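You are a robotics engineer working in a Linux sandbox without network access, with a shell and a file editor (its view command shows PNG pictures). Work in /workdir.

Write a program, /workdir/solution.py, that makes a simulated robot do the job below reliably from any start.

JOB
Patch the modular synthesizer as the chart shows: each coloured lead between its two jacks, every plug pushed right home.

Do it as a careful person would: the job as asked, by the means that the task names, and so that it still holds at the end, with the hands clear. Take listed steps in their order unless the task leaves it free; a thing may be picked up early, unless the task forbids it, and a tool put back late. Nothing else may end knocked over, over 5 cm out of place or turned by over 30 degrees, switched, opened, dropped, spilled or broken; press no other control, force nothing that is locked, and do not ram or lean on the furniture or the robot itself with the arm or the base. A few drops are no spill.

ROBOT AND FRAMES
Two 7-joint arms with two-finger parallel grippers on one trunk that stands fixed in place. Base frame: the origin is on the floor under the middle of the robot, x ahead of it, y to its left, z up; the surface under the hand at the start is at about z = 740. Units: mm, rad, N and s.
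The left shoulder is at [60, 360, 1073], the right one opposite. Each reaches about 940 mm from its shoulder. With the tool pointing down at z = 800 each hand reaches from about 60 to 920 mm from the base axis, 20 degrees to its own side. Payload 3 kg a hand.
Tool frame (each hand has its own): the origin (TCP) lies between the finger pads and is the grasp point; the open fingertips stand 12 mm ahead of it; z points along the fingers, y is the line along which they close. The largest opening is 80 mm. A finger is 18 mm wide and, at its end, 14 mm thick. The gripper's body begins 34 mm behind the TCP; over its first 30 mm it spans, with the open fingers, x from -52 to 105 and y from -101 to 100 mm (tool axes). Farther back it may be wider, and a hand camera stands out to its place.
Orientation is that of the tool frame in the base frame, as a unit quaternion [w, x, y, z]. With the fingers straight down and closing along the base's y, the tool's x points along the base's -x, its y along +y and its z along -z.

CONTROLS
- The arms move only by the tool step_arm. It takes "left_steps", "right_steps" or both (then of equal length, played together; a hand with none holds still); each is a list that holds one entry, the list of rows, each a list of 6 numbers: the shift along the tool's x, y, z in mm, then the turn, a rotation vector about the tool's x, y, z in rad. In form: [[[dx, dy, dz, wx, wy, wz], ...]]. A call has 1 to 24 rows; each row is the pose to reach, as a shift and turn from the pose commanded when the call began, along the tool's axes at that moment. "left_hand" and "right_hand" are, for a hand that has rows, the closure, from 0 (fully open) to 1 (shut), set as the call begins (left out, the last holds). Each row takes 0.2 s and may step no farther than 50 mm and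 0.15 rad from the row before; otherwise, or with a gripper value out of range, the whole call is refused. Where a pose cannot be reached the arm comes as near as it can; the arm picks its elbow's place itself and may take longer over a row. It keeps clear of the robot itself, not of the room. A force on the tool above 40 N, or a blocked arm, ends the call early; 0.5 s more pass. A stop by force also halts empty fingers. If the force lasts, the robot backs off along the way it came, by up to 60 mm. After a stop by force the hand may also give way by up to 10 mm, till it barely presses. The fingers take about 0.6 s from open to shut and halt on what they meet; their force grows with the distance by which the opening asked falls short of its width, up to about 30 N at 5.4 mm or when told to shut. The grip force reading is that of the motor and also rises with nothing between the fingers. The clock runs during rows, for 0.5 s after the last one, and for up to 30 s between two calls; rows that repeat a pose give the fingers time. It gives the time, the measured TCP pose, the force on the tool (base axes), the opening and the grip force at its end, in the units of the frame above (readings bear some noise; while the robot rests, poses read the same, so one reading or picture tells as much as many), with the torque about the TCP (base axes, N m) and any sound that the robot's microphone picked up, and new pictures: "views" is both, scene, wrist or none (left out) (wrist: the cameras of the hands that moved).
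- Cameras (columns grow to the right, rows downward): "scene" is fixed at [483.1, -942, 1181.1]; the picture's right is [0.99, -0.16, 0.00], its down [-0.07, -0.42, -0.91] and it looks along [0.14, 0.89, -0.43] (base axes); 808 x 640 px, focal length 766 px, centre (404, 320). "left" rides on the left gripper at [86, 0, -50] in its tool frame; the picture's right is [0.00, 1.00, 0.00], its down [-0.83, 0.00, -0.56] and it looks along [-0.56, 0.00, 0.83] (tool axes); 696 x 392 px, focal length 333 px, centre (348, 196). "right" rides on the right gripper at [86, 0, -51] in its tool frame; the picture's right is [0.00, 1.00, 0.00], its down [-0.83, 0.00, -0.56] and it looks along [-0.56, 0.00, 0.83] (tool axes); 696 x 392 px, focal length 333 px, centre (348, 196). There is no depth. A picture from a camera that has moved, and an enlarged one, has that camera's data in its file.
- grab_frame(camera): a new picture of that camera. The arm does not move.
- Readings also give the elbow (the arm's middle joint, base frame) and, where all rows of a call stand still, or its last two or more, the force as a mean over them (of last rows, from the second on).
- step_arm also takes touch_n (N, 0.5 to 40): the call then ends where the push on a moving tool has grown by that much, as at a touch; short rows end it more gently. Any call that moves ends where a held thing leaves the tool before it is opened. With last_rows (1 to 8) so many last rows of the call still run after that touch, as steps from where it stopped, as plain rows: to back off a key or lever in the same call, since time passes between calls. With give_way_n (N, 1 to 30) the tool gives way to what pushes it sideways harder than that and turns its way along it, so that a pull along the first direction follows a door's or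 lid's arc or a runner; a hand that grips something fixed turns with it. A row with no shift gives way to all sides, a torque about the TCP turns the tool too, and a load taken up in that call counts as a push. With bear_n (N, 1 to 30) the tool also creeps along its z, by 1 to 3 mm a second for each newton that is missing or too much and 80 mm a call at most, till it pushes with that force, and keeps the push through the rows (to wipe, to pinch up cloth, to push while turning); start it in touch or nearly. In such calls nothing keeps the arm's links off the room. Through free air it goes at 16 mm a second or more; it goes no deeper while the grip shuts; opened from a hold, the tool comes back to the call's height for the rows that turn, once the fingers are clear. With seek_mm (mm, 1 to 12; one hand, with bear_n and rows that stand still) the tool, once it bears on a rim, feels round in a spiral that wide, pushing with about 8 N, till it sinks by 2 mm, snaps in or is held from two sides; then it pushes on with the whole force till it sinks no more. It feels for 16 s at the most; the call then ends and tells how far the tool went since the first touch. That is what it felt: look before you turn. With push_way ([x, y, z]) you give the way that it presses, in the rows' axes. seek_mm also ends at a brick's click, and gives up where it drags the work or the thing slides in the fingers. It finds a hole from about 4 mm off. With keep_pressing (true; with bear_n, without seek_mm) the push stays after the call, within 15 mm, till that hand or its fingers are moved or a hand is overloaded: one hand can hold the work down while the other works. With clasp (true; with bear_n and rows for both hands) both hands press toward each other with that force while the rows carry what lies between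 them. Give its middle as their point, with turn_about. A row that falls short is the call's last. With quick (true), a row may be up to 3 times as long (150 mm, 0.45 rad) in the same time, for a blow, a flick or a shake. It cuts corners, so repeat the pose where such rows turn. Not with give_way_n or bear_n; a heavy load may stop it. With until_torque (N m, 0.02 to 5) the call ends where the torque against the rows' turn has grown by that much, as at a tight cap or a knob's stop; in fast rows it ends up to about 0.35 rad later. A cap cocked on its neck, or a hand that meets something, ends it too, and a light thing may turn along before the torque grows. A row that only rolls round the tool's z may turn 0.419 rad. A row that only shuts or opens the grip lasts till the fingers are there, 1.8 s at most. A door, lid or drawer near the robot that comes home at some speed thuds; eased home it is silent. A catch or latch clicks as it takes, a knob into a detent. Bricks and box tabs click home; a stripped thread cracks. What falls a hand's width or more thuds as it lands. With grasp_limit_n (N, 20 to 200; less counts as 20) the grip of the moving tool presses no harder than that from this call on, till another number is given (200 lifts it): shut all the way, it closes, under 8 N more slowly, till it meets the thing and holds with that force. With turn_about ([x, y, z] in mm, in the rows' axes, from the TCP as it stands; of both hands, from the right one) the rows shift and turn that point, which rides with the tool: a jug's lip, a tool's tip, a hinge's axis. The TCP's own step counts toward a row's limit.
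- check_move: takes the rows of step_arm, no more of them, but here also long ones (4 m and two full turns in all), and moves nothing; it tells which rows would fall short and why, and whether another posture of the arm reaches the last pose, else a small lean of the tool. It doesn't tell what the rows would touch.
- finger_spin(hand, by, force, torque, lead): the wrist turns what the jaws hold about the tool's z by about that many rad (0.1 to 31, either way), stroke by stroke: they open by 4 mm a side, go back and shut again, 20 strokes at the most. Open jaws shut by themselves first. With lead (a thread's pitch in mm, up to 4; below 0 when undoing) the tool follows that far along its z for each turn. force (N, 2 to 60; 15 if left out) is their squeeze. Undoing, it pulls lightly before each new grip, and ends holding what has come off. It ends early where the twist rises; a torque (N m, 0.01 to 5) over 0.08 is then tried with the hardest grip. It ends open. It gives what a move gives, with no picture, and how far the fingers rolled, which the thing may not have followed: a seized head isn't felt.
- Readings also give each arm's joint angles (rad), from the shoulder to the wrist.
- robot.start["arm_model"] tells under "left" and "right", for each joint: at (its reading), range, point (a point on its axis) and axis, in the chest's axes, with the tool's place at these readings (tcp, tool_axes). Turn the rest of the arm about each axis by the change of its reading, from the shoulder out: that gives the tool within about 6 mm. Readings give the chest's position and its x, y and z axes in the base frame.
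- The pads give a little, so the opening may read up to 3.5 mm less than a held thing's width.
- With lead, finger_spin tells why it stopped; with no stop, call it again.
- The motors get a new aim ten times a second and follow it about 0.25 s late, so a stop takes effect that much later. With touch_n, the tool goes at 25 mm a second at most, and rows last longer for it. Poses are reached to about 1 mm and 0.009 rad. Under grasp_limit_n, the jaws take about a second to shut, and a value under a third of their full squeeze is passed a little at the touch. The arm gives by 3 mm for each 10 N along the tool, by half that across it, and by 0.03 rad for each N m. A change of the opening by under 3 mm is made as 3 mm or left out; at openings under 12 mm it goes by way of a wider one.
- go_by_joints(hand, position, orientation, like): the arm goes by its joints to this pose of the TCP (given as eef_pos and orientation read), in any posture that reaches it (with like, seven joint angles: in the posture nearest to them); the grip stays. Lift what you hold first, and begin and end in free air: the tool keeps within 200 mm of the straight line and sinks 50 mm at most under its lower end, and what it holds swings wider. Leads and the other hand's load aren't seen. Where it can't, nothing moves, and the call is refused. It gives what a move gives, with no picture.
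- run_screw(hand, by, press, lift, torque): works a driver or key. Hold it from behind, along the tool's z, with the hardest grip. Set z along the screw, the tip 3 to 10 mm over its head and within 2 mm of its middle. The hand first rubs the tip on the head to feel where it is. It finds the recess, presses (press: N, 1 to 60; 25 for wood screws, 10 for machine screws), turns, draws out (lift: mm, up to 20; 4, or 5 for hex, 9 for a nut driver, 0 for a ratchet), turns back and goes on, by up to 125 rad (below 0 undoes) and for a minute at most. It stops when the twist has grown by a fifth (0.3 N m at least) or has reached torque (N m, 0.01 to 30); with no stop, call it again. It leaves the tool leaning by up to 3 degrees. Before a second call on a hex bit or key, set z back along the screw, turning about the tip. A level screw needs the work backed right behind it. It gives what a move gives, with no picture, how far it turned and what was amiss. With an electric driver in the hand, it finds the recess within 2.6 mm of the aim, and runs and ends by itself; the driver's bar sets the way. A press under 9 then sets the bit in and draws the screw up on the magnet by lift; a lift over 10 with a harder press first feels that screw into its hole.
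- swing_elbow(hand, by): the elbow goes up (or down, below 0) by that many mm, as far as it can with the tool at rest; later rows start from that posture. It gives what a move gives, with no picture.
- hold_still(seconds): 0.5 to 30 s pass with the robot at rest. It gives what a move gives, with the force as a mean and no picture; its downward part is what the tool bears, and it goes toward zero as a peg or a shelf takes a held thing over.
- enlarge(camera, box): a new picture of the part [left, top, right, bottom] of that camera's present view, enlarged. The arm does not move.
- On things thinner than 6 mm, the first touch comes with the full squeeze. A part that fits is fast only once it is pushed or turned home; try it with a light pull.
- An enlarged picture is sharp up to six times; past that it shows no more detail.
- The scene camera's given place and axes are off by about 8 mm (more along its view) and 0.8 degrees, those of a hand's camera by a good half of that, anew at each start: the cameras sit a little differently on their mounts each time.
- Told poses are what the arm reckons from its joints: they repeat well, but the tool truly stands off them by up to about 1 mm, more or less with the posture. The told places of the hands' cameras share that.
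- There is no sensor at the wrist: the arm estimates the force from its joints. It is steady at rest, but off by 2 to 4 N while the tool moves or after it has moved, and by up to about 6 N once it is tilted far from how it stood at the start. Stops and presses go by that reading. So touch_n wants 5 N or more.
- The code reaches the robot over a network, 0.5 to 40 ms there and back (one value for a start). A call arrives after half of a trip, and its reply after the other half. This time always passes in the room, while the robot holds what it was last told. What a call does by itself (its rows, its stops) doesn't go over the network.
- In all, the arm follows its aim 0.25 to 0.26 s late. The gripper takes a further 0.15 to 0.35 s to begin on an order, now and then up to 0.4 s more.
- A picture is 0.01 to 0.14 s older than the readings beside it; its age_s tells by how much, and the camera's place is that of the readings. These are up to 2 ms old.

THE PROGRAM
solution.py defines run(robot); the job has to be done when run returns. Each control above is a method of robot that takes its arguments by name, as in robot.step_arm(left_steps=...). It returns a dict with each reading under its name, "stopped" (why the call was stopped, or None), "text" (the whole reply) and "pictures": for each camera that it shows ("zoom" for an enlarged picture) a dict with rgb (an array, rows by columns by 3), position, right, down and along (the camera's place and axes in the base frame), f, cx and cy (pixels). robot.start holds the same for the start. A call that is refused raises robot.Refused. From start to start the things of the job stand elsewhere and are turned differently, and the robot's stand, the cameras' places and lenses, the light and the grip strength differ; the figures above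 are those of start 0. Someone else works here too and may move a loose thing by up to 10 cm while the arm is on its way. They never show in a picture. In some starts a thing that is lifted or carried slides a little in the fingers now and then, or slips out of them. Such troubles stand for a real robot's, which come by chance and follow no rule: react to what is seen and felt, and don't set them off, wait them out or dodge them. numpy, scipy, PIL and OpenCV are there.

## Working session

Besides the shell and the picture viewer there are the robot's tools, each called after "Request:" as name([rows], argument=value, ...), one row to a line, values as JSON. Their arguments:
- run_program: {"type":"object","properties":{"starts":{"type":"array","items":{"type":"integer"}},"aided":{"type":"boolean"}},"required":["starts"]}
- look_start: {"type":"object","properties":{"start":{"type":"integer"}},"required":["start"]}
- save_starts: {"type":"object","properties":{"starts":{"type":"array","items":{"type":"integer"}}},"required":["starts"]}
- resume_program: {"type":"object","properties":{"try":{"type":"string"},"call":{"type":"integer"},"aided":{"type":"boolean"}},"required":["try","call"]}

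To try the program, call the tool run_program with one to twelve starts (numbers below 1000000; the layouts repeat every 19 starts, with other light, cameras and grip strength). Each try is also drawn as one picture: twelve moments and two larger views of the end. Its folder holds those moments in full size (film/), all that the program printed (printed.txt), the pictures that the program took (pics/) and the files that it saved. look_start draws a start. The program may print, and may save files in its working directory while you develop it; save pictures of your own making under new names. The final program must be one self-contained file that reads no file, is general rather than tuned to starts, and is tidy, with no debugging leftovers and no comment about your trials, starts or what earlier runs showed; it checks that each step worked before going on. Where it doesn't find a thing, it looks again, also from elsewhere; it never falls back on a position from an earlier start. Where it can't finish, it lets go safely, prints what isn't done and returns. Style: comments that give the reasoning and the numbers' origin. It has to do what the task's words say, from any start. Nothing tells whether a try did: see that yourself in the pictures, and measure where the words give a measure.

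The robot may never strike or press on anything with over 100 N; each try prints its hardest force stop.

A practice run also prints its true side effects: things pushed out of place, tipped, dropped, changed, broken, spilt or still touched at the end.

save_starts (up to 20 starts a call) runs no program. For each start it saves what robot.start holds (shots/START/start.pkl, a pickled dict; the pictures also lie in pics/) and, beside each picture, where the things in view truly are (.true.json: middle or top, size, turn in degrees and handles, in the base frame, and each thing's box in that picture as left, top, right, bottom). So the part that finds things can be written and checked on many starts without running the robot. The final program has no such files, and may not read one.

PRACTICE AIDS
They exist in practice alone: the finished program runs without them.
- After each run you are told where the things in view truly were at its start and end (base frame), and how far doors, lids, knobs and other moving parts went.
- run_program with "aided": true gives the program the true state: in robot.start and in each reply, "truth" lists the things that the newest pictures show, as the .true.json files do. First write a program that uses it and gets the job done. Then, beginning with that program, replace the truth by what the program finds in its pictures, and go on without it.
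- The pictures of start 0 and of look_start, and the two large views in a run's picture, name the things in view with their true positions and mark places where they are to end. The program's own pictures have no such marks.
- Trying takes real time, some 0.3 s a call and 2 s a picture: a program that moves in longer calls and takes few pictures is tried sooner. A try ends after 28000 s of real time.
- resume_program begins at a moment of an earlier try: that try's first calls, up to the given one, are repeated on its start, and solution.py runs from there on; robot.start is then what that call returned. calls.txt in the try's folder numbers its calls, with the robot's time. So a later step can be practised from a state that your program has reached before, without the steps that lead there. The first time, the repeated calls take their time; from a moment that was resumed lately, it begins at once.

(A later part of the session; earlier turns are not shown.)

```bash
cd /workdir; sed -n 480,800p src/h_job.py
```

```text
    def pull_up(self, grasp, spot):
        """Draw a lead up the case's front by its sleeve. Returns whether it came.

        That raises a foot that stands on the cord. The hand turns round and leans till the plug
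        points nearly up: its shoulder then bears on the pads, and it can't slide.
        """
        arms, hand, panel = self.arms, grasp.hand, self.panel
        y = np.clip(panel.local(grasp.point)[1], 10 - CASE_Y, CASE_Y - 10)
        over, unloaded = panel.place([CASE_X[0] - 14, y, 20]), arms.force(hand)
        self.hold_case(OTHER[hand], spot, 0)
        arms.go(hand, grasp.place + 0.3 * (over - grasp.place), speed=60)
        arms.go(hand, over, upright(panel.yaw + 180, 55), speed=60)
        for _ in range(4):
            if not arms.go(hand, at_height(over, panel.table + HANG + 60), speed=20, pressing=True):
                return arms.force(hand)[2] > unloaded[2] - 11
            self.hold_case(OTHER[hand], spot, 0)  # a jolt has made it give way
        return False

    def draw_out(self, colour, grasp):
        """Draw a lead out from under the case and up, while the other hand looks after the case."""
        helper = OTHER[grasp.hand]
        spot = self.holding_spot(helper, grasp.place)
        if spot is None and grasp.by_sleeve:
            raise Trouble("there is no place to hold the case down at")
        self.caught.add(colour)  # till it is out
        self.kinked.add(colour)  # its bend rolls up tight under the case's weight
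        if not (self.pull_up if grasp.by_sleeve else self.pull_level)(grasp, spot):
            raise Trouble(f"the {colour} lead is caught under the case")
        self.withdraw(helper)

    def above(self, hand, place):
        """Where a lead that is taken up at this place hangs free."""
        y = SIDE[hand] * np.clip(SIDE[hand] * place[1], -80, 450)
        return self.arms.within_reach(hand, (max(place[0], 420), y, self.panel.table + HANG))

    def lift(self, hand):
        """Lift a lead till it hangs free, and bring it in front of the case."""
        place = self.above(hand, self.arms.pose(hand)[0])
        front = np.clip(self.panel.jacks[:, 0].min() - 100, TABLE_FRONT, place[0])
        for goal in (place, (front, *place[1:])):
            if np.linalg.norm(self.arms.pose(hand)[0] - goal) > 10:
                self.arms.go(hand, goal, speed=150)

    def put_down(self, hand, place, axes):
        """Take what the hand holds to this place on the table, and let go of it there."""
        arms, table = self.arms, self.panel.table
        arms.go(hand, at_height(place, min(arms.pose(hand)[0][2], table + 65)), axes, speed=130)
        arms.go(hand, at_height(place, table + 16), speed=25, touch_n=6)
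        arms.grip(hand, 30)
        self.holder = None
        if arms.pose(hand)[0][2] > table + 25:
            # The plug stands between the fingers. Going straight up, they could hook its cord.
            place = place - [50, 0, 0]
            arms.go(hand, at_height(place, table + 45), speed=80, opening=60)
        arms.go(hand, at_height(place, table + 220))

    def free_line(self, hand, colour):
        """A line across the free table in front of the case; it ends on this hand's side."""
        xs = np.maximum(self.panel.jacks[:, 0].min() - [160, 130, 190, 220], TABLE_FRONT + 70)
        lines = [np.linspace([x, -80 * SIDE[hand], 0], [x, 220 * SIDE[hand], 0], 16) for x in xs]
        return max(lines, key=lambda line: self.scene.room(colour, line))

    def lay_out(self, hand, colour):
        """Lay a hanging lead out on the table, its far plug toward a giver."""
        line = self.free_line(hand, colour)
        if SIDE[hand] * self.panel.jacks[list(self.chart[colour]), 1].sum() < 0:
            line = line[::-1]  # this hand will be the giver
        self.arms.unwind(hand, at_height(line[0], self.panel.table + HANG), upright(0))
        self.put_down(hand, line[-1], upright(0))

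    def straighten(self, colour, grasp):
        """Lay a hanging lead's far plug down, and have the other hand pull the cord taut by it.

        A cord keeps the kinks it is given. With them, its second plug would land against the case.
        """
        arms, hand, helper, table = self.arms, grasp.hand, OTHER[grasp.hand], self.panel.table
        line, away = self.free_line(hand, colour), level(90 * SIDE[helper])
        arms.unwind(hand, at_height(line[0], table + HANG), upright(heading(away)))
        arms.go(hand, at_height(line[-1], table + 30), speed=130)
        snap("laid")
        try:
            arms.go(helper, at_height(line[0] + [40, 0, 0], table + 230), upright(0, 34), opening=0)
            holds = [PlugGrasp(helper, plug, BODY / 2, facing, skew, table)
                     for plug in find_plugs(arms.look(helper), colour, table)
                     for facing in (1, -1) for skew in HOLD_SKEWS
                     if (plug.front - line[-1]) @ away > 170]
            holds = [hold for hold in holds if self.has_room(helper, hold.place, hold.axes)]
            if not holds:
                raise Trouble(f"the far {colour} plug lies where it can't be taken")
            arms.go(helper, holds[0].place + 150 * UP, holds[0].axes)
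            hold = self.take(colour, holds[0])
            span = TAUT + 15 + 2 * (BODY + SLEEVE) - grasp.back - hold.back  # 5 N more
            taut = arms.pose(hand)[0] + span * away
            arms.go(helper, hold.place + 18 * UP, speed=60)
            twist = SIDE[helper] * (-90 if hold.facing > 0 else 65)  # the wrist ends there
            arms.go(helper, taut - 70 * away, upright(twist), speed=100)
            arms.go(helper, taut, speed=25, touch_n=7)
            snap("taut")
            arms.go(helper, at_height(taut - 25 * away, table + 18), speed=40)
            self.kinked.discard(colour)
            self.curl[colour] = 0
        except Trouble as trouble:
            log("TROUBLE in straighten", trouble)
            print(f"Going on with a kinked cord, as {trouble}.")
        self.withdraw(helper)
        self.lift(hand)

    def drag_out(self, colour, grasp):
        """Lay the loose plug of a lead whose other plug is in where a giver gets it."""
        anchor = self.anchor(colour)
        laid = grasp.moved_to(self.landing(colour, anchor, grasp), 0)
        self.arms.go(grasp.hand, grasp.place + 55 * UP, speed=100)
        if grasp.plug:
            self.stretch(laid, self.panel.jacks[anchor])
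        self.put_down(grasp.hand, laid.place, laid.axes)

    def stretch(self, laid, anchor_place):
        """Pull a lead's kinks out: away from its plug that is in, about as it is to be laid."""
        arms, hand = self.arms, laid.hand
        for swerve in (0, 15, -15, 30, -30, 45, -45):
            way = unit(level(heading(laid.plug.way) + swerve) + 0.25 * UP)
            front = anchor_place + (BODY + SLEEVE) * (UP + way) + TAUT * way
            taut = laid.moved_to(Plug(front, way), 0)
            if self.has_room(hand, taut.place, taut.axes):
                arms.go(hand, taut.place - 90 * way, taut.axes, speed=100)
                arms.go(hand, taut.place, speed=25, touch_n=7)
                return

    def along_case(self, colour):
        """The sleeve of a loose plug that lies close in front of the case, in the panel's axes."""
        for plug in self.scene.plugs(colour):
            x, y, z = sleeve = self.panel.local(plug.front - (BODY + SLEEVE / 2) * plug.way)
            if z < 0 and -80 < x - CASE_X[0] < 0 and abs(y) < CASE_Y + 40:
                return sleeve
        return None

    def rake(self, colour, sleeve):
        """Sweep a plug away from the case with shut fingers, where open ones have no room."""
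        arms, panel = self.arms, self.panel
        # They come down behind the nearest stretch of the lead that is 40 mm off the case.
        points = np.vstack([panel.local(self.scene.on_table[colour]), [sleeve] * 10])
        too_near = np.maximum(points[:, 0] - CASE_X[0] + 40, 0)
        costs = np.linalg.norm(points - sleeve, axis=1) + 9 * too_near
        x, y, _ = np.median(points[np.argsort(costs)[:10]], axis=0)
        start = panel.place([min(x + 20, CASE_X[0] - 24), y, FINGERTIP + 2 - CASE_HEIGHT])
        end = panel.place([CASE_X[0] - 115, sleeve[1], 0])
        # Leaning back, the gripper's body stays off the case and its camera off the table.
        hand, axes = "left" if start[1] > 0 else "right", upright(panel.yaw, -15)
        self.park(OTHER[hand])
        arms.go(hand, start + [-20, 0, 170], axes, opening=0)
        arms.go(hand, start + 70 * UP, speed=90)
        arms.touch_down(hand, start)
        arms.go(hand, arms.pose(hand)[0] - 20 * panel.axes[:, 0], speed=25, touch_n=9)
        arms.go(hand, at_height(end, arms.pose(hand)[0][2] + 0.5), speed=25, touch_n=9)
        arms.go(hand, arms.pose(hand)[0] + [10, 0, 10], speed=40)
        self.rise(hand, panel.z + 195)

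    # ------------------------------------------------------------------------ handing over

    def hand_over(self, giver, colour):
        """The other hand takes the plug from behind. Returns its pose in that hand."""
        arms, inserter, anchor = self.arms, OTHER[giver], self.anchor(colour)
        if anchor is None:
            point = np.array([min(self.panel.origin[0] - 130, 540), 0.0, self.panel.table + HANG])
        else:
            # In front of the plug that is in, and near enough for the cord to stay slack.
            point = self.panel.place([-115, JACK_XY[anchor, 1] + 40 * SIDE[giver], 140])
            point[1] = SIDE[giver] * min(SIDE[giver] * point[1], 100)
            arms.go(giver, arms.pose(giver)[0] + [15, 0, 130], speed=150)
        outward = SIDE[giver] * unit(np.cross(UP, point))  # square to the way from the trunk
        sine, cosine = np.sin(np.radians(OFFER_TILT)), np.cos(np.radians(OFFER_TILT))
        way, normal = outward * sine - UP * cosine, outward * cosine + UP * sine
        offer = np.stack([way, np.cross(way, normal), -normal], 1)
        take = np.stack([normal, np.cross(way, normal), way], 1) @ turn("y", TAKE_LEAN)
        meant = np.array([GIVER_COVER - 9, 0, FINGERTIP - BODY_RADIUS])  # its front, in the giver
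        arms.unwind(giver, point - offer @ meant, offer)
        offered = arms.pose(giver)
        expected = Plug(meant, [1, 0, 0]).carried_by(offered)

        # Two views with one orientation: what is left of the mount's error then nearly cancels.
        views = []
        for side in (-100, 100):
            place = expected.front + take @ [0, side * np.sign(take[0, 1]), -125]
            arms.go(inserter, place, take, opening=32)
            views.append(arms.look(inserter, expected.middle, 90))

        def doubts(plug):  # the jaws centre the plug; it can only slide or swing between them
            seen = plug.seen_from(offered)
            return [*(seen.front - meant) / [8, 2.5, 4], *seen.way[1:] / [0.05, 0.25]]

        guesses = [Plug(meant + [slid, 0, 0], [1, 0, swung]).carried_by(offered)
                   for slid in (0, 5, -5) for swung in (0, 0.25)]
        plug = max((fit_plug(views, colour, guess, doubts, 5.0) for guess in guesses),
                   key=lambda plug: plug.match)
        cover = plug.seen_from(offered).front[0] + 9
        log("    offered", round(plug.match, 2), plug.seen_from(offered).front, plug.seen_from(offered).way * 57)
        if plug.match < 0.5 or cover > 14.5 or plug.way @ way < np.cos(np.radians(20)):
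            raise Trouble(f"the {colour} plug does not sit right in the {giver} hand")

        # The pads then touch the body from 5 mm ahead of the TCP, 7 mm to either side.
        back = max(cover, GIVER_COVER) + FINGER_GAP + 7
        place = plug.front - back * plug.way - 5 * take[:, 2]
        arms.go(inserter, place - 45 * way + 15 * normal)  # from above: the cord droops below
        arms.go(inserter, place - 8 * way + 3 * normal, speed=60)
        arms.go(inserter, place, speed=20, touch_n=8)
        held = plug.seen_from(arms.pose(inserter))
        width = arms.grip(inserter, 0)
        if not 8.5 < width < 11.1 or held.front[2] > 31:  # if wider, the cord is in the grip too
            arms.grip(inserter, 32)
            arms.go(inserter, place - 100 * way)
            raise Trouble(f"the {inserter} hand did not get the {colour} plug")
        self.holder = inserter
        arms.grip(giver, 30)
        arms.go(giver, arms.pose(giver)[0] + 100 * normal + 50 * way, speed=120)
        self.park(giver)
        return Plug(held.front * [1, 0, 1], held.way * [1, 0, 1])

    # ------------------------------------------------------------------------ plugging in

    def trail(self, hand, colour, jack, held):
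        """Bring the first plug over its jack so that the second lies down where a giver gets it."""
        arms, target = self.arms, self.panel.jacks[jack]
        aim = wrap(heading(self.landing(colour, jack).front - target) - 180)
        aim = np.clip(aim - stray(hand, self.curl[colour]), -50, 50)
        twist = -SIDE[hand] * 180 + aim + 15 * (self.whim(colour) - self.whim(colour))
        way, axes = level(180 + aim), self.insertion_axes(hand, jack, twist, held.way)
        if axes is None:
            raise Trouble(f"the {hand} hand can't reach the {colour} jack")
        # Set down farther out than the cord reaches, the second plug is dragged the last bit.
        for ahead in range(290, 190, -10):
            start = at_height(target + ahead * way, self.panel.table + HANG)
            if (start[0] > TABLE_FRONT and start[1] < arms.wall - 170
                    and SIDE[hand] * start[1] > -170 and arms.spare_reach(hand, start, axes) > 0):
                break
        arms.go(hand, start, axes, speed=150)
        arms.go(hand, start - 60 * UP - 10 * way, speed=100)
        arms.go(hand, start - 170 * UP - 120 * way, speed=110)
        return axes

    def see_held(self, view, colour, held):
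        """The plug's pose in the hand. The jaws centre it; it can only slide or swing in them."""
        def doubts(plug):
            seen = plug.seen_from(view.tool)
            shift = seen.middle - held.middle
            slid = shift @ held.way
            return [slid / 4, *(shift - slid * held.way) / 0.7, *(seen.way - held.way) / 0.05]

        guesses = [Plug(held.front + slid * held.way, held.way) for slid in (0, 4, -4)]
        fits = [fit_plug([view], colour, guess.carried_by(view.tool), doubts) for guess in guesses]
        plug = max(fits, key=lambda plug: plug.match)
        if plug.match < 0.4 and self.arms.opening(view.hand) < 8:
            raise Trouble(f"the {colour} plug is no longer in the hand")
        return plug.seen_from(view.tool) if plug.match > 0.4 else held

    def see_jack(self, view, jack):
        """The jack's place by its own ring, else by the rings round it, else by the panel's fit."""
        jacks = self.panel.jacks
        offsets = {index: view.on_plane(pixel, self.panel.z) - jacks[index]
                   for index, pixel in zip(*sight_jacks(view, self.panel))
                   if index not in self.seated}
        return jacks[jack] + offsets.get(jack, np.median(list(offsets.values()) or [0.0], axis=0))

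    def insert(self, hand, colour, jack, held, axes):
        """Put the held plug's pin on the jack by sight, let it find the hole, and push it home."""
        arms = self.arms
        over = 70 * UP - axes @ held.tip  # the pin then passes over the plugs that are in
        arms.go(hand, self.panel.jacks[jack] + over, axes, speed=110)
        panel, self.panel = self.panel, track_panel([arms.look(hand)], self.panel, self.plan)
        target, snaps = self.panel.jacks[jack], arms.count("snap")
        if self.panel is not panel:
            arms.go(hand, target + over, speed=80)
        for attempt in range(3):
            arms.go(hand, target + 16 * UP - axes @ held.tip, axes, speed=80)
            view = arms.look(hand, target + 15 * UP, 130)
            held, target = self.see_held(view, colour, held), self.see_jack(view, jack)
            now = arms.pose(hand)[1]
            arms.go(hand, target + 3 * UP - now @ held.tip, speed=40)
            arms.call("step_arm", **{hand + "_steps": [[[0.0] * 6] * 4]}, bear_n=12,
                      seek_mm=4 + attempt, push_way=(-UP @ now).tolist())
            view = arms.look(hand, target + 10 * UP, 80)
            held = self.see_held(view, colour, held)
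            miss = held.carried_by(view.tool).tip - target
            log("    insert", colour, jack, "snap", arms.count("snap") > snaps, "proud", round(miss[2] + PIN, 2), "off", miss, "match", round(held.match, 2))
            in_hole = -PIN - 4 < miss[2] < -2.5 and np.hypot(*miss[:2]) < 4
            if in_hole or arms.count("snap") > snaps:
                break
            # A pin that seems to be down in the bare panel has swung aside in the fingers.
            if attempt == 2 or miss[2] < -2.5:
                arms.go(hand, arms.pose(hand)[0] + 70 * UP, speed=80)
                raise Trouble(f"the {colour} plug did not go into its jack")
        proud = np.clip(miss[2] + PIN, 0, PIN)
        force = HOME_FORCE if arms.count("snap") > snaps else 24  # all that the pads pass on
        arms.press(hand, force, proud + 3, arms.force(hand))
        arms.grip(hand, 19)
        self.holder = None
        self.seated.add(jack)
        self.relaid = 0
        log("NOTE pressed", arms.count("snap") > snaps)
        if arms.count("snap") == snaps:
            self.doubt = True
            self.press_home(hand, target, min(proud, 5))
        self.rise(hand, self.panel.z + 195)

    def press_home(self, hand, jack_place, proud):
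        """Push on a standing plug's shoulder, fingers shut round its sleeve: that can't slide."""
        arms = self.arms
        axes = upright(heading(-arms.pose(hand)[1][:, 0]))
        place = jack_place + (max(proud, 0) + BODY + FINGERTIP + 1.5) * UP
        arms.go(hand, place, axes, speed=60, opening=19)
        unloaded = arms.force(hand)
        arms.grip(hand, 0)
        arms.press(hand, 30, proud + 6, unloaded)
        arms.grip(hand, 19)
        log("NOTE home", arms.heard[-1:])

    def free_cord(self, jack, colour, view):
        """If the view shows another lead's cord pinched under a plug, sweep it out from there.

        Shut fingers do that beside the plug, where their cranks, 22 by 56 mm, pass its neighbours.
        """
        arms, place = self.arms, self.panel.jacks[jack] + CORD_RADIUS * UP
```

```bash
cd /workdir; sed -n 800,1014p src/h_job.py; cat src/g_scene.py
```

```text
        arms, place = self.arms, self.panel.jacks[jack] + CORD_RADIUS * UP
        pixels = np.argwhere(view.mask() > view.mask(colour))[:, ::-1]
        stretch = cord_near(view.on_plane(pixels, place[2]), place)
        if stretch is None:
            return
        hand, away = "left" if place[1] > 0 else "right", np.cross(UP, stretch[1])
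        away *= np.sign(away @ (stretch[0] - place))
        log("NOTE pinched", stretch[0] - place, away)
        for along, facing in itertools.product((stretch[1], -stretch[1]), (1, -1)):
            start = place + 19 * along - 20 * away + FINGERTIP * UP
            axes = upright(heading(facing * along))
            offsets = np.abs((self.panel.jacks[list(self.seated)] - start - 13 * away) @ axes)
            if (np.all(np.any(offsets[:, :2] > [11 + 6, 28 + 13 + 6], axis=1))
                    and arms.spare_reach(hand, start, axes) > 0):
                self.park(OTHER[hand])
                arms.go(hand, start + [-30, 0, 150], axes, opening=0)
                arms.go(hand, start + 45 * UP, speed=90)
                if not arms.go(hand, start, speed=25, touch_n=8):
                    arms.go(hand, start + 26 * away, speed=20, touch_n=8)
                    snap("swept")
                self.rise(hand, self.panel.z + 130)
                return

    def reach_over(self, jack):
        """Bring the nearer hand over a plug that is in, fingers open. Returns it and its axes."""
        arms, target = self.arms, self.panel.jacks[jack]
        hand = "left" if target[1] > 0 else "right"
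        axes = self.insertion_axes(hand, jack, -SIDE[hand] * 180, turn("y", -TAKE_LEAN)[:, 2])
        if axes is None:
            raise Trouble("no hand reaches the jack")
        self.park(OTHER[hand])
        arms.go(hand, target + [-30, 0, 170], axes, opening=22)
        arms.go(hand, target + 75 * UP - 5 * axes[:, 2], speed=100)
        return hand, axes

    def unplug(self, colour, jack):
        """Pull a lead's one plug out again and lift it. Returns the hand that has it."""
        arms, target = self.arms, self.panel.jacks[jack]
        hand, axes = self.reach_over(jack)
        place = target + (GIVER_COVER + FINGER_GAP + 7) * UP - 5 * axes[:, 2]
        arms.go(hand, place, speed=25, touch_n=10)
        self.doubt = True  # till it is known whether the plug is in or out
        if not 8.5 < arms.grip(hand, 0) < 12.5:
            raise Trouble(f"the {colour} plug could not be gripped in its jack")
        # With more than this, the pads slide off the plug and the case begins to lift.
        if arms.go(hand, place + 30 * UP, speed=15, touch_n=16) or arms.opening(hand) < 8.5:
            self.tight.add(jack)
            raise Trouble(f"the {colour} plug sits too tight to be pulled out")
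        self.holder, self.doubt, self.relaid = hand, False, 0
        self.seated.discard(jack)
        self.lift(hand)
        return hand

    def check_plugs(self):
        """Look at the plugs that are in: from behind, where no cord hangs, then from the front.

        One that is out is to be done again, one that stands proud is pressed home.
        """
        unsure = {jack: colour for colour, pair in self.chart.items()
                  for jack in pair if jack in self.seated}
        loose, shown = [], dict.fromkeys(unsure, 0.0)
        for pose in (((50, 150, 130), 180, 5), ((-50, 150, 130), 0, 0), ((20, 200, 130), 110, 5)):
            for view in self.look_from(*pose, self.panel) if unsure else ():
                for jack in [jack for jack in unsure if SIDE[view.hand] * JACK_XY[jack, 1] > -30]:
                    colour, place = unsure[jack], self.see_jack(view, jack)
                    close = self.arms.look(view.hand, place + 15 * UP, 90)
                    plug = fit_standing(close, colour, place)
                    axis = place + np.arange(4.0, BODY)[:, None] * UP
                    shown[jack] = max(shown[jack], close.sample(close.mask(colour), axis).mean())
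                    log("    check", jack, colour, round(plug.match, 2), plug.front - place, round(shown[jack], 2))
                    if plug.match > 0.6:
                        del unsure[jack]
                        if plug.front[2] - self.panel.z > 2.0:
                            loose.append((jack, colour, place, plug.front[2] - self.panel.z, close))
        out = {jack for jack in unsure if shown[jack] < 0.4}
        self.seated -= out
        self.doubt = False
        for jack, colour, place, proud, view in loose:
            self.free_cord(jack, colour, view)
            hand = self.reach_over(jack)[0]
            self.press_home(hand, place, proud)
            self.rise(hand, self.panel.z + 195)
        self.checked = not out and not loose

    # ------------------------------------------------------------------------ the whole

    def advance(self, colours):
        """One round: plug one plug in, or lay one lead where that will be possible."""
        begun = [colour for colour in colours if self.anchor(colour) is not None]
        colours = begun[:1] or colours
        self.survey(colours)
        self.arms.roll_back()
        colour, grasp, jack = self.choose(colours)
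        self.colour, anchor = colour, self.anchor(colour)
        self.tries[colour] += 1
        log("ROUND", colour, "anchor", anchor, "jack", jack, grasp and (grasp.hand, grasp.point, round(heading(grasp.way)), grasp.skew, bool(grasp.plug)), "pinned", self.pinned(colour))
        sleeve = self.along_case(colour)
        if grasp is None and sleeve is not None and (self.relaid < 3 or anchor in self.tight):
            self.relaid += 1
            return self.rake(colour, sleeve)
        if grasp is None and (anchor is None or anchor in self.tight):
            raise Trouble(f"the {colour} lead lies nowhere that a hand can take it")
        if grasp is None:
            # The loose plug is out of reach: begin the lead again from scratch.
            self.kinked.add(colour)
            return self.lay_out(self.unplug(colour, anchor), colour)
        if anchor is None and jack is not None:
            self.curl[colour] = self.scene.curl(colour, grasp.plug)
        grasp = self.pick(colour, grasp)
        if jack is None:
            self.relaid += 1
            if anchor is None:
                return self.lay_out(grasp.hand, colour)
            return self.drag_out(colour, grasp)
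        if anchor is None and colour in self.kinked:
            self.straighten(colour, grasp)
        hand, held = OTHER[grasp.hand], self.hand_over(grasp.hand, colour)
        if anchor is None:
            axes = self.trail(hand, colour, jack, held)
        else:
            axes = self.insertion_axes(hand, jack, self.cord_heading(hand, jack, anchor), held.way)
            if axes is None:
                raise Trouble(f"the {hand} hand can't reach the {colour} jack")
        self.insert(hand, colour, jack, held, axes)

    def withdraw(self, hand):
        """Put down what the hand holds, or just open it, and get it up and out of the way."""
        arms = self.arms
        place, axes = arms.pose(hand)
        if hand == self.holder and arms.opening(hand) > 0.7:
            anchor = self.anchor(self.colour)
            if anchor is None and self.colour in self.freed:
                self.lift(hand)
                self.lay_out(hand, self.colour)
            elif anchor is None:  # still caught under the case, which any pull would drag along
                self.put_down(hand, self.grasp.place, self.grasp.axes)
            elif hand == self.grasp.hand:  # back the way it came, which untwists the cord
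                if place[2] > self.grasp.place[2] + 130:
                    arms.unwind(hand, self.grasp.place + 130 * UP, self.grasp.axes)
                self.put_down(hand, self.grasp.place, self.grasp.axes)
            else:
                arms.go(hand, at_height(place, max(place[2], self.panel.z + 110)), speed=80)
                ahead = -self.panel.axes[:, 0]
                arms.unwind(hand, self.panel.jacks[anchor] + 140 * ahead + 110 * UP, upright(0))
                self.put_down(hand, self.panel.jacks[anchor] + 205 * ahead, upright(0))
        elif place[2] < 1130:
            if arms.opening(hand) > 0.7:
                arms.grip(hand, max(arms.opening(hand), 20))
            back = place - 50 * axes[:, 2]
            with contextlib.suppress(Trouble):  # at the end of its reach it falls short
                arms.go(hand, back, speed=80)
            arms.go(hand, arms.within_reach(hand, at_height(back, max(place[2] + 30, 1000))))
        self.park(hand)

    def recover(self):
        """Free both hands and park them: the empty one first, as it may be in the other's way."""
        for hand in sorted(HANDS, key=lambda hand: hand == self.holder):
            for _ in range(3):
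                try:
                    self.withdraw(hand)
                    break
                except (Trouble, self.arms.robot.Refused) as trouble:
                    log("TROUBLE in recovery", trouble)
                    print(f"While freeing the {hand} hand, {trouble}.")
                    self.holder = None if hand == self.holder else self.holder
        self.holder = None

    def left_to_do(self):
        return [colour for colour in self.chart if self.open_jacks(colour)]

    def attempt(self, step, *arguments):
        """Do a step and return True, or else say what went wrong and free the hands."""
        try:
            step(*arguments)
            return True
        except (Trouble, self.arms.robot.Refused) as trouble:
            log("TROUBLE", trouble)
            snap("trouble")
            print(f"Trying anew, as {trouble}.")
            self.recover()
            return False

    def patch(self):
        """Work through the leads, and stop once a look at all plugs finds nothing to put right."""
        for _ in range(ROUNDS):
            colours = [colour for colour in self.left_to_do()
                       if self.tries[colour] < TRIES_PER_LEAD]
            pops = self.arms.count("pop")
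            if self.doubt or (not colours and not self.checked):
                self.attempt(self.check_plugs)
            elif not colours:
                return
            else:
                self.checked = False
                if self.attempt(self.advance, colours):
                    self.missed.clear()
            self.doubt |= self.arms.count("pop") > pops

    def run(self):
        for step in (self.find_panel, self.find_chart):
            if not any(self.attempt(step) for _ in range(3)):
                print("Not done: no lead is patched.")
                return
        log("PANEL", self.panel.origin, self.panel.yaw, {h: (m[:3], np.degrees(m[3:])) for h, m in self.arms.mount.items()})
        self.patch()
        self.recover()
        log("WALL", self.arms.wall)
        if self.left_to_do():
            print(f"Not done: the {' and the '.join(self.left_to_do())} lead.")
        else:
            print("All leads are patched." if self.checked else "Not done: a plug may stand proud.")


def run(robot):
    Job(robot).run()


# ---------------------------------------------------------------------------- the loose leads

class Scene:
    """What views from above show of the leads: the places each covers, and its lying plugs."""

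    def __init__(self, views, panel, begun):
        self.views, self.panel, self.begun = views, panel, begun
        self.on_table, self.on_panel, self._plugs = {}, {}, {}
        for colour in HUES:
            low, high = [], []
            for view in views:
                pixels = np.argwhere(view.mask(colour, thin=True))[:, ::-1]
                rays = np.array([view.on_plane(pixels, z) for z in
                                 np.linspace(panel.table + CORD_RADIUS, panel.z + CORD_RADIUS, 6)])
                gaps = panel.distance(rays)
                low.append(rays[0][(gaps.min(0) > 3) & panel.in_work_area(rays[0])])
                high.append(rays[-1][gaps[-1] < -16])  # inside the cheeks, which are brown
            self.on_table[colour], self.on_panel[colour] = np.vstack(low), np.vstack(high)

    def plugs(self, colour):
        """The lead's plugs that lie on the table or the panel, each as it fits best in a view."""
        if colour not in self._plugs:
            panel, distinct = self.panel, []
            found = [plug for view in self.views for plug in find_plugs(view, colour, panel.table)
                     if panel.distance(plug.front) > 0 and panel.in_work_area(plug.front)]
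            if self.lies_on_panel(colour):
                found += [plug for view in self.views for plug in find_plugs(view, colour, panel.z)
                          if panel.distance(plug.front) < -16 and plug.match > 0.75]
            for plug in sorted(found, key=lambda plug: -plug.match):
                if all(np.linalg.norm(plug.middle - known.middle) > 18 for known in distinct):
                    distinct.append(plug)
            self._plugs[colour] = distinct[:2]
        return self._plugs[colour]

    def lies_on_panel(self, colour):
        """Whether a loose lead shows on the panel with 100 pixels, which is 30 mm of cord."""
        return colour not in self.begun and len(self.on_panel[colour]) > 100

    def room(self, colour, points):
        """How near the other leads come to the points; more than 40 mm counts as 40."""
        others = np.vstack([self.on_table[other] for other in HUES if other != colour])
        if len(others) < 5:
            return 40.0
        # The fifth nearest, since single pixels may be grain.
        gaps = cKDTree(others[:, :2]).query(np.atleast_2d(points)[:, :2], 5)[0][:, -1]
        return min(gaps.min(), 40.0)

    def in_own_way(self, colour, grasp):
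        """How surely (0 to 1) another part of the same lead lies under or between the fingers."""
        offsets = self.on_table[colour] - grasp.point
        along, across = np.abs(offsets @ grasp.way), np.abs(offsets @ np.cross(UP, grasp.way))
        # Seen aslant, the part itself looks up to 6 mm wider; a plug's pin shows no colour.
        length, own = (10 + PIN, BODY_RADIUS + 6) if grasp.plug else (10, CORD_RADIUS + 5)
        beside = np.sort(across[(along < length) & (across > own)])
        if colour in self.begun or len(beside) <= 12:  # pixels: 3 mm of cord
            return 0.0
        return np.clip((grasp.opening / 2 + 15 - beside[12]) / 4, 0, 1)

    def curl(self, colour, plug):
        """1 if the lead's other plug lies left of where this one points, -1 if right, else 0."""
        return sum(np.sign(np.cross(plug.way, other.middle - plug.middle)[2])
                   for other in self.plugs(colour) if other is not plug)

    def meets_case(self, colour):
        """Whether the lead comes so close to the case that it may run on underneath."""
        return (self.panel.distance(self.on_table[colour]) < 12).sum() > 3


def find_wall(view, z):
    """The y at which the table ends on the left; a wall stands there, within the elbow's reach."""
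    x = view.place[0]  # the camera looks straight down
    points = grid((x - 100, x + 60), (470, 700), z, 2.0)
    profile = np.median(view.sample(view.brightness(), points), axis=0)
    profile = profile[view.inside(points, 2).all(0)]
    steps = np.abs(profile[4:] - profile[:-4])
    return points[0, steps.argmax() + 2 if steps.max() > 0.1 else len(profile) - 1, 1]


def cord_near(points, point):
    """The middle and the way of the stretch of cord within 12 mm of point, or None."""
    near = points[np.linalg.norm(points - point, axis=1) < 12]
    if len(near) < 12:
        return None
    _, spread, ways = np.linalg.svd(near - near.mean(0), full_matrices=False)
    return (near.mean(0), ways[0]) if spread[0] > 1.8 * spread[1] else None


class Grasp:
    """Fingers down round a point of a lead over a floor; the camera's side then points along way.

    A skew turns the hand away from that. It needs a wider opening, and the closing jaws then turn
    the lead into line. facing is 1 if way points on to the lead's nearer end, else -1.
    """

    def __init__(self, hand, point, way, skew, floor, radius):
        self.hand, self.skew, self.floor = hand, skew, floor
        self.plug, self.back, self.giving, self.by_sleeve = None, None, False, False
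        self.point, self.way = np.array(point, float), unit(at_height(way, 0))
        # The hand leans with a tipped plug, up to where its camera comes near the table.
        slope = np.degrees(np.arcsin(way[2]))
        self.axes = upright(heading(-self.way) + skew, np.clip(slope, -15, 15) * (abs(slope) > 6))
        self.opening = 2 * radius + 9.5 + 22 * np.tan(np.radians(abs(skew)))
        z, lowest = point[2] - radius + FINGERTIP, floor + np.abs(self.axes[2]) @ [9, 0, FINGERTIP]
        self.hovers = z > lowest + 3
        z = z if self.hovers else lowest
        self.place = point + self.axes[:, 2] / self.axes[2, 2] * (z - point[2])

    def footprint(self):
        half = self.opening / 2 + 14
        return self.place + grid((-9, 10), (-half, half + 1), 0, 3).reshape(-1, 3) @ self.axes.T


class PlugGrasp(Grasp):
    """A grasp so far back from a plug's front."""

    def __init__(self, hand, plug, back, facing, skew, floor):
        point = plug.front - back * plug.way
        super().__init__(hand, point, facing * plug.way, skew, floor, BODY_RADIUS)
        self.plug, self.back, self.facing = plug, back, facing
        self.giving = back < BODY / 4  # the rest of the body is left for the other hand
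        self.by_sleeve = back > BODY

    def moved_to(self, plug, skew):
        return PlugGrasp(self.hand, plug, self.back, self.facing, skew, self.floor)


class CordGrasp(Grasp):
    """A grasp round the cord; end is the nearest plug, if one was seen."""

    def __init__(self, hand, point, way, skew, floor, end):
        super().__init__(hand, point, way, skew, floor, CORD_RADIUS)
        self.end, self.facing = end, np.copysign(1, (end.middle - point) @ self.way) if end else 1

    def moved_to(self, plug, skew):
        # Held up to 120 mm from its plug, the cord stays slack and the hand off the case.
        back = min(np.linalg.norm(self.end.front - self.point), 70)
        point = at_height(plug.front - back * plug.way, self.point[2])
        return CordGrasp(self.hand, point, self.facing * plug.way, skew, self.floor, plug)
```

```bash
cd /workdir; cat src/a_head.py src/f_hands.py
```

```text
"""Patch the modular synthesizer as its chart shows.

A plug lies on the table but has to go in upright, between neighbours 34 mm away, and only a hand
that holds it from behind has room for that. So one hand (the giver) picks the plug up by its front
end and holds it out, and the other (the inserter) takes it along its axis and pushes it home.

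Lengths are in mm, forces in N and angles in degrees; places are in the base frame unless said.
"""
import contextlib
import itertools

import cv2
import numpy as np
from scipy.optimize import least_squares
from scipy.spatial import cKDTree
from scipy.spatial.transform import Rotation

# The synthesizer, from the middle of its front row of jacks: x to its back, y to its left.
# The jacks stand on a 34 mm grid in two rows 36 mm apart, each in a dark ring.
JACKS = {
    "SEQ CLOCK": (0, 187), "SEQ GATE": (0, 153), "SEQ PITCH": (36, 187),
    "OSC PITCH": (36, 119), "OSC SINE": (36, 85), "OSC RAMP": (0, 85),
    "ENV GATE": (0, 51), "ENV OUT": (36, 17), "LFO SINE": (0, -17), "LFO SQUARE": (36, -51),
    "FILTER IN": (36, -85), "FILTER CUTOFF": (0, -85), "FILTER OUT": (0, -119),
    "AMP LEVEL": (36, -153), "AMP OUT": (36, -187), "AMP IN": (0, -187),
}
JACK_XY = np.array(list(JACKS.values()), float)
RING_RADIUS = 6.2
CASE_X, CASE_Y, CASE_HEIGHT, KNOBS_X = (-24.0, 112.0), 218.0, 52.0, 95.0
TABLE_Z = 740.0  # from the task; the panel's measured height refines it
TABLE_FRONT = 345.0  # the table begins at this x at the latest

# A plug, measured back from the front face of its body: pin ahead, then body, sleeve and cord.
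PIN, BODY, SLEEVE = 14.0, 26.0, 10.0
BODY_RADIUS, CORD_RADIUS, CORD_LENGTH = 5.45, 2.0, 296.0
HUES = {"red": 0, "orange": 24, "yellow": 47, "green": 138, "blue": 222, "purple": 270}

HANDS = ("left", "right")
OTHER = {"left": "right", "right": "left"}
SIDE = {"left": 1.0, "right": -1.0}
UP = np.array([0.0, 0.0, 1.0])
DOWN = np.diag([-1.0, 1.0, -1.0])  # fingers down, camera toward the robot


class Trouble(Exception):
    """A step did not work; the caller looks again and tries anew."""


# ---------------------------------------------------------------------------- geometry

def unit(v):
    v = np.asarray(v, float)
    return v / np.maximum(np.linalg.norm(v, axis=-1, keepdims=True), 1e-9)


def turn(axis, degrees):
    return Rotation.from_euler(axis, degrees, degrees=True).as_matrix()


def from_rotvec(vector):
    return Rotation.from_rotvec(vector).as_matrix()


def to_rotvec(matrix):
    return Rotation.from_matrix(matrix).as_rotvec()


def heading(v):
    return np.degrees(np.arctan2(v[1], v[0]))


def level(degrees):
    """The level unit vector with this heading."""
    return turn("z", degrees)[:, 0]


def wrap(degrees):
    return (degrees + 180.0) % 360.0 - 180.0


def at_height(point, z):
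    return np.array([point[0], point[1], z], float)


def upright(yaw, lean=0.0):
    """Fingers down, turned by yaw; a lean of 34 makes the hand's camera look straight down."""
    return turn("z", yaw) @ turn("y", lean) @ DOWN


# ---------------------------------------------------------------------------- the arms

FINGERTIP = 12.0  # ahead of the TCP
ELBOW_ROOM = 150.0  # to be kept from the wall: the arm is up to 110 mm thick on that side of it
HOME_FORCE = 18.0  # takes a plug that has snapped in to its stop; it slides in the pads at about 23


def hand_boxes(opening):
    """The gripper as boxes (low, high) in tool axes: fingers, their cranks, body, box, camera."""
    gap = opening / 2
    boxes = [((-9, gap, -12), (9, gap + 14, 12)), ((-11, gap + 4, -36), (11, gap + 28, -8))]
    boxes += [((low[0], -high[1], low[2]), (high[0], -low[1], high[2])) for low, high in boxes]
    boxes += [((-24, -101, -46), (24, 101, -34)), ((-33, -103, -110), (33, 103, -46)),
              ((-52, -22, -110), (-30, 22, -48)), ((68, -17, -70), (106, 17, -34))]
    return np.array(boxes, float)


UNDERSIDE = np.vstack([np.linspace((x, low[1], high[2]), (x, high[1], high[2]), 25)
                       for low, high in hand_boxes(40) for x in np.linspace(low[0], high[0], 5)])


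class Chain:
    """One arm's joints, from the robot's model of it."""

    def __init__(self, start, hand):
        model = start["arm_model"][hand]
        self.home, self.limits = np.array(model["at"]), np.transpose(model["range"])
        self.points = np.vstack([model["point"], model["tcp"]]) + start["chest position"]
        self.hinges, self.axes = unit(model["axis"]), np.transpose(model["tool_axes"])

    def tool(self, angles, joints=7):
        """The tool's place and axes. After 3 joints, the place is the elbow's."""
        place, turned = self.points[0], np.eye(3)
        turns = from_rotvec(self.hinges * (angles - self.home)[:, None])
        for own, link in zip(turns[:joints], np.diff(self.points, axis=0)):
            turned = turned @ own
            place = place + turned @ link
        return place, turned @ self.axes

    def elbow_up(self, place, axes):
        """Joint angles for a pose with the upper arm hardly rolled: the elbow is then up and in."""
        def misses(angles):
            tool = self.tool(angles)
            return [*(tool[0] - place), *300 * to_rotvec(tool[1] @ axes.T), 20 * (angles[2] - 0.25)]

        return least_squares(misses, self.home, bounds=self.limits).x


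class Arms:
    """The robot's controls in terms of poses in the base frame."""

    def __init__(self, robot):
        self.robot, self.state, self.heard = robot, dict(robot.start), []
        self.wall = 500.0  # the y of the wall on the left; taken as near till it has been seen
        self.strain = {}  # for a hand that presses, how far its aim lies beyond where it stands
        self.mount = {hand: np.zeros(6) for hand in HANDS}
        self.gain = {hand: np.ones(3) for hand in HANDS}
        self.lens = {hand: self.view(hand, robot.start["pictures"][hand]) for hand in HANDS}
        self.chain = {hand: Chain(robot.start, hand) for hand in HANDS}
        self.shoulder = {hand: self.chain[hand].points[0] for hand in HANDS}

    def call(self, control, **arguments):
        reply = getattr(self.robot, control)(**arguments)
        self.state.update(reply)
        self.heard += [line for line in reply["text"].splitlines() if line.startswith("heard")]
        return reply

    def count(self, sound):
        """How often this sound has been heard so far."""
        return sum(sound in line for line in self.heard)

    def pose(self, hand):
        w, x, y, z = self.state[hand + "_orientation"]
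        place = np.array(self.state[hand + "_eef_pos"], float)
        return place, Rotation.from_quat([x, y, z, w]).as_matrix()

    def force(self, hand):
        return np.array(self.state[hand + "_wrist_force"], float)

    def opening(self, hand):
        return self.state[hand + "_opening"]

    def view(self, hand, picture):
        solids = [(*self.pose(other), low - 1, high + 1) for other in HANDS
                  for low, high in hand_boxes(self.opening(other))[:7 if other == hand else 8]]
        return View(picture, hand, self.pose(hand), self.mount[hand], self.gain[hand], solids)

    def look(self, hand, at=None, width=None):
        """A picture of the hand's camera; with at, an enlarged one about width mm wide there."""
        if at is None:
            return self.view(hand, self.call("grab_frame", camera=hand)["pictures"][hand])
        lens = self.lens[hand]
        lens.remount(self.mount[hand])
        place, axes = self.pose(hand)
        point = lens.tool[0] + lens.tool[1] @ ((at - place) @ axes)
        depth = max((point - lens.place) @ lens.axes[:, 2], 1.0)
        return self.enlarge(hand, lens.project(point), width * lens.f / depth)

    def enlarge(self, hand, pixel, width):
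        size = np.array(self.lens[hand].rgb.shape[1::-1])
        half = size * np.clip(width / size[0], 1 / 6, 0.95) / 2
        middle = np.clip(pixel, half, size - half)
        box = [int(round(side)) for side in (*(middle - half), *(middle + half))]
        return self.view(hand, self.call("enlarge", camera=hand, box=box)["pictures"]["zoom"])

    def attitude(self, hand, place, axes):
        """An orientation as a tilt from straight down and a twist that the last joint can follow.

        That joint turns 164 degrees either way from where the camera points 45 degrees outward of
        the shoulder, so the twist is counted from there. Also returns how far off that it is.
        """
        sine = np.cross(-UP, axes[:, 2])
        tilt = unit(sine) * np.arctan2(np.linalg.norm(sine), -axes[2, 2])
        twist = heading(-(from_rotvec(tilt).T @ axes)[:, 0])
        middle = heading(place - 207 * axes[:, 2] - self.shoulder[hand]) - 45 * SIDE[hand]
        return tilt, middle + wrap(twist - middle), abs(wrap(twist - middle))

    def spare_reach(self, hand, place, axes):
        """How many mm the pose lies inside the hand's reach; below 0 if it can't be taken.

        From the arm's model: the wrist is 207 mm behind the TCP and 88 mm off the tool's axis, and
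        the elbow lets it be 215 to 719 mm from the shoulder.
        """
        to_flange = place - 207 * axes[:, 2] - self.shoulder[hand]
        outward = unit(to_flange - (to_flange @ axes[:, 2]) * axes[:, 2])
        span = np.linalg.norm(to_flange - 88 * outward)
        return min(712 - span, span - 250, 3 * (156 - self.attitude(hand, place, axes)[2]))

    def within_reach(self, hand, place, axes=None):
        """The place, drawn toward the shoulder as far as the hand needs; axes None keeps them."""
        place, axes = np.array(place, float), self.pose(hand)[1] if axes is None else axes
        while np.linalg.norm(place - 207 * axes[:, 2] - self.shoulder[hand]) > 760:
            place += 10 * unit(self.shoulder[hand] - place)
        return place

    def move(self, goals, speed=200.0, opening=None, **options):
        """Take hands along straight lines to goals, {hand: (place, axes)}; axes None keeps them.

        Returns whether the move was ended by the touch that the options asked for.
        """
        paths, rows = {}, 1.0
        self.relax(*goals)
        for hand, (place, axes) in goals.items():
            start, start_axes = self.pose(hand)
            tilt, twist, _ = self.attitude(hand, start, start_axes)
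            end = self.attitude(hand, place, start_axes if axes is None else axes)
            shift, swing, spin = place - start, end[0] - tilt, end[1] - twist
            if axes is None or abs(wrap(spin)) < 8:
                spin = wrap(spin)
            paths[hand] = (start, shift, tilt, swing, twist, spin)
            rows = max(rows, np.linalg.norm(shift) / (0.2 * speed),
                       np.hypot(np.linalg.norm(swing), np.radians(spin)) / 0.125)
        calls = int(np.ceil(rows / 21))
        count = int(np.ceil(rows / calls))
        # Easing in and out keeps a hanging lead from swinging, and the last picture sharp.
        shares = np.cumsum([0.3, 0.7] + [1.0] * (count - 2) + [0.7, 0.3] if count > 1 else [1.0])
        for part in range(calls):
            steps = {}
            for hand, (start, shift, tilt, swing, twist, spin) in paths.items():
                place, axes = self.pose(hand)
                steps[hand] = [
                    [*(start + s * shift - place) @ axes,
                     *to_rotvec(axes.T @ from_rotvec(tilt + s * swing) @ upright(twist + s * spin))]
                    for s in (part + shares / shares[-1]) / calls]
            if self.step(steps, opening, **options):
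                return True
            if "left" in goals and self.state["left_elbow"][1] > max(self.wall - ELBOW_ROOM, 400):
                self.call("swing_elbow", hand="left", by=150)  # up is also in
        for hand, (place, _) in goals.items():
            if np.linalg.norm(self.pose(hand)[0] - place) > 15:
                raise Trouble(f"the {hand} hand fell short of its goal")
        return False

    def step(self, steps, opening=None, pressing=False, **options):
        """Play rows, {hand: rows}. Returns whether they were ended by a touch that was expected."""
        for hand, rows in steps.items():
            options[hand + "_steps"] = [np.array(rows, float).tolist()]
            if opening is not None:
                options[hand + "_hand"] = float(1 - opening / 80)
        stopped = self.call("step_arm", **options)["stopped"]
        # Hard on hard, a touch can peak at the force limit before it is felt.
        if stopped and not ("force on the tool" in stopped and (pressing or "touch_n" in options)):
            raise Trouble(f"a move was {stopped}")
        return bool(stopped)

    def go(self, hand, place, axes=None, **options):
        return self.move({hand: (np.array(place, float), axes)}, **options)

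    def by_joints(self, hand, place, axes, angles):
        """Go to a pose by the joints, in the posture nearest to angles. Returns whether it did."""
        x, y, z, w = Rotation.from_matrix(axes).as_quat()
        try:
            reply = self.call("go_by_joints", hand=hand, position=list(place),
                              orientation=[w, x, y, z], like=list(angles))
        except self.robot.Refused:
            log("NOTE refused")
            return False
        if reply["stopped"]:
            raise Trouble(f"a move was {reply['stopped']}")
        return True

    def unwind(self, hand, place, axes):
        """Go to a pose with the elbow up: a straight move that tilts the hand swings it outward."""
        self.relax(hand)
        start, goal = self.state[hand + "_joint angles"], self.chain[hand].elbow_up(place, axes)
        lowest = min(self.pose(hand)[0][2], place[2]) - 20
        elbow_y = [self.chain[hand].tool(angles, 3)[0][1] for angles in np.linspace(start, goal, 9)]
        if max(elbow_y) > max(self.wall - ELBOW_ROOM, elbow_y[0] + 20, elbow_y[-1] + 20):
            self.go(hand, place, axes, speed=150)
            return
        if self.by_joints(hand, place, axes, goal):
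            return
        # A long way round for the wrist may be refused whole, yet be taken in parts.
        for angles in np.linspace(start, goal, 4)[1:3]:
            between = self.chain[hand].tool(angles)
            if between[0][2] > lowest:
                self.by_joints(hand, *between, angles)
        if not self.by_joints(hand, place, axes, goal):
            self.go(hand, place, axes, speed=150)

    def roll_back(self):
        """Turn the left shoulder back if a straight move has rolled it over.

        Its first and third joints line up when the upper arm is upright, so there they can turn
        against each other without swinging the elbow out to the wall.
        """
        roll = self.state["left_joint angles"][0]
        if roll < 1.5:
            return
        # Both postures have the fingers pointing down, over 300 mm above the table.
        for angles in np.array([(roll, 0, 0.2 - roll, 1.9, 0, 1.24, 0.25),
                                (0.1, 0.15, 0.1, 1.9, 0, 1.09, 0.25)]):
            self.by_joints("left", *self.chain["left"].tool(angles), angles)

    def touch_down(self, hand, place):
        """Down to a place just above something hard, and slowly on; either part ends at a touch."""
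        if not (self.go(hand, place + 2.5 * UP, speed=18, touch_n=6)
                or self.go(hand, place - 1.5 * UP, speed=4, touch_n=6)):
            self.strain[hand] = min(place[2] - 1.5 - self.pose(hand)[0][2], 0) * UP

    def grip(self, hand, opening):
        self.relax(hand)
        for _ in range(3):
            with contextlib.suppress(Trouble):  # a jolt as the pads meet something halts them
                self.step({hand: [np.zeros(6)] * 2}, opening)
                break
        return self.opening(hand)

    def press(self, hand, force, travel, unloaded):
        """Push straight down till the force has grown by that much from its unloaded reading.

        The push ends early if the hand sinks by more than travel, and stays till the hand is next
        moved. The arm gives about 1 mm to 2 N, but aslant, and the side force that comes of it
        would jam a plug; so each step also goes a little with the side force.
        """
        start, axes = self.pose(hand)
        aim, snaps = start + self.strain.get(hand, 0), self.count("snap")
        for _ in range(25):
            load = self.force(hand) - unloaded
            missing = (force if self.count("snap") == snaps else HOME_FORCE) - load[2]
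            if missing < 0 or start[2] - self.pose(hand)[0][2] > travel:
                break
            shift = np.append(0.2 * load[:2], -np.clip((14 - load[2]) / 3, 1.5, 3.5))
            self.strain.pop(hand, None)  # a stop by force takes the strain away
            if self.step({hand: [[*shift @ axes, 0, 0, 0]] * 2}, pressing=True):
                break
            aim += shift
            self.strain[hand] = aim - self.pose(hand)[0]

    def relax(self, *hands):
        for hand in set(hands) & set(self.strain):
            back = -self.strain.pop(hand) @ self.pose(hand)[1]
            self.step({hand: [[*share * back, 0, 0, 0] for share in (0.5, 1.0)]})
```

```bash
cd /workdir; python3 dev/sum.py 044_start34 044_start76 044_start68 | cut -c1-210
```

```text
#### 044_start34
r7 c420 yellow a- j- L 497 327 746 144 0 plug PIN !! yellow lead is caught under case
r8 c456 yellow a- j- L 512 325 746 160 0 plug PIN !! left hand fell short of its goal
r9 c487 yellow a- j- L 548 352 746 149 0 plug PIN !! left hand fell short of its goal
r10 c518 yellow a- j- L 518 256 746 -179 0 plug PIN !! left hand fell short of its goal
r11 c549 yellow a- j- L 533 248 743 144 0 plug PIN {refused} {refused} {refused} {refused}
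r17 c916 yellow a2 j- L 477 297 746 173 0 plug 
END seated [1, 2, 3, 5, 6, 7, 8, 10, 11, 12, 13, 15] real 44
#### 044_start76
r2 c119 purple a11 j- L 504 -131 746 102 68 plug 
r3 c143 purple a11 j8 L 394 -71 746 -148 0 plug  {refused} [in F 6.21] ok
r5 c289 green a1 j6 L 360 160 746 -164 0 plug  {refused} [in F 5.67] ok
r8 c442 yellow a- j3 L 505 211 746 177 0 plug PIN !! yellow lead is caught under case
r9 c478 yellow a- j3 L 502 248 746 -179 0 plug PIN !! yellow lead is caught under case
r10 c519 yellow a- j- L 520 243 748 133 0 plug PIN
r14 c709 orange a7 j13 R 436 -30 746 154 0 plug  {refused} [in F 4.7] ok
r16 c843 yellow a3 j- L 483 104 747 -124 -40 plug  !! yellow lead is too close to case
r17 c865 yellow a3 j- R 504 162 746 -105 -68 plug  !! yellow lead is not where it was
r18 c879 yellow a3 j- R 505 162 746 -105 -68 plug  !! yellow lead is not where it was
r19 c893 yellow a3 j- L 478 143 747 -113 -55 plug 
r20 c915 yellow a3 j2 R 422 57 746 -119 0 plug  [in F 5.98] ok (chk 12 m0.56 z-0.8 s1.0)
END seated [1, 2, 3, 5, 6, 7, 8, 10, 11, 12, 13, 15] real 43
#### 044_start68
r1 c24 green a- j1 R 554 -269 745 -167 0 plug PIN !! green lead is caught under case
r2 c60 green a- j- R 583 -263 744 -172 0 plug PIN
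r10 c528 red a5 j10 L 490 12 745 -176 0 plug  !! right hand did not get red plug
r11 c567 red a5 j- L 557 78 742 140 0 cord  !! red lead is not where it was
r12 c581 red a5 j- R 578 -35 742 -178 0 cord  !! red lead is not where it was
r13 c595 red a5 j- L 548 -2 742 82 0 cord  !! red lead is not where it was
r14 c609 red a5 j- - 
r15 c622 red a5 j- R 576 25 742 -174 0 cord  !! red lead is not where it was
r16 c636 red a5 j- R 611 43 742 -168 -20 cord  !! red lead is not where it was
r17 c650 red a5 j- R 576 26 742 -178 0 cord  !! red lead is not where it was
r18 c664 red a5 j- R 604 45 742 -176 0 cord  !! red lead is not where it was
r19 c678 red a5 j- - 
r20 c691 red a5 j- R 591 8 746 -131 -40 plug  !! red lead is too close to case
r21 c713 red a5 j- R 578 41 742 180 0 cord  !! red lead is not where it was
r22 c727 red a5 j- L 576 -6 742 168 0 cord  !! red lead is not where it was
END seated [1, 2, 3, 5, 6, 7, 12, 13, 15] real 3617 s
```

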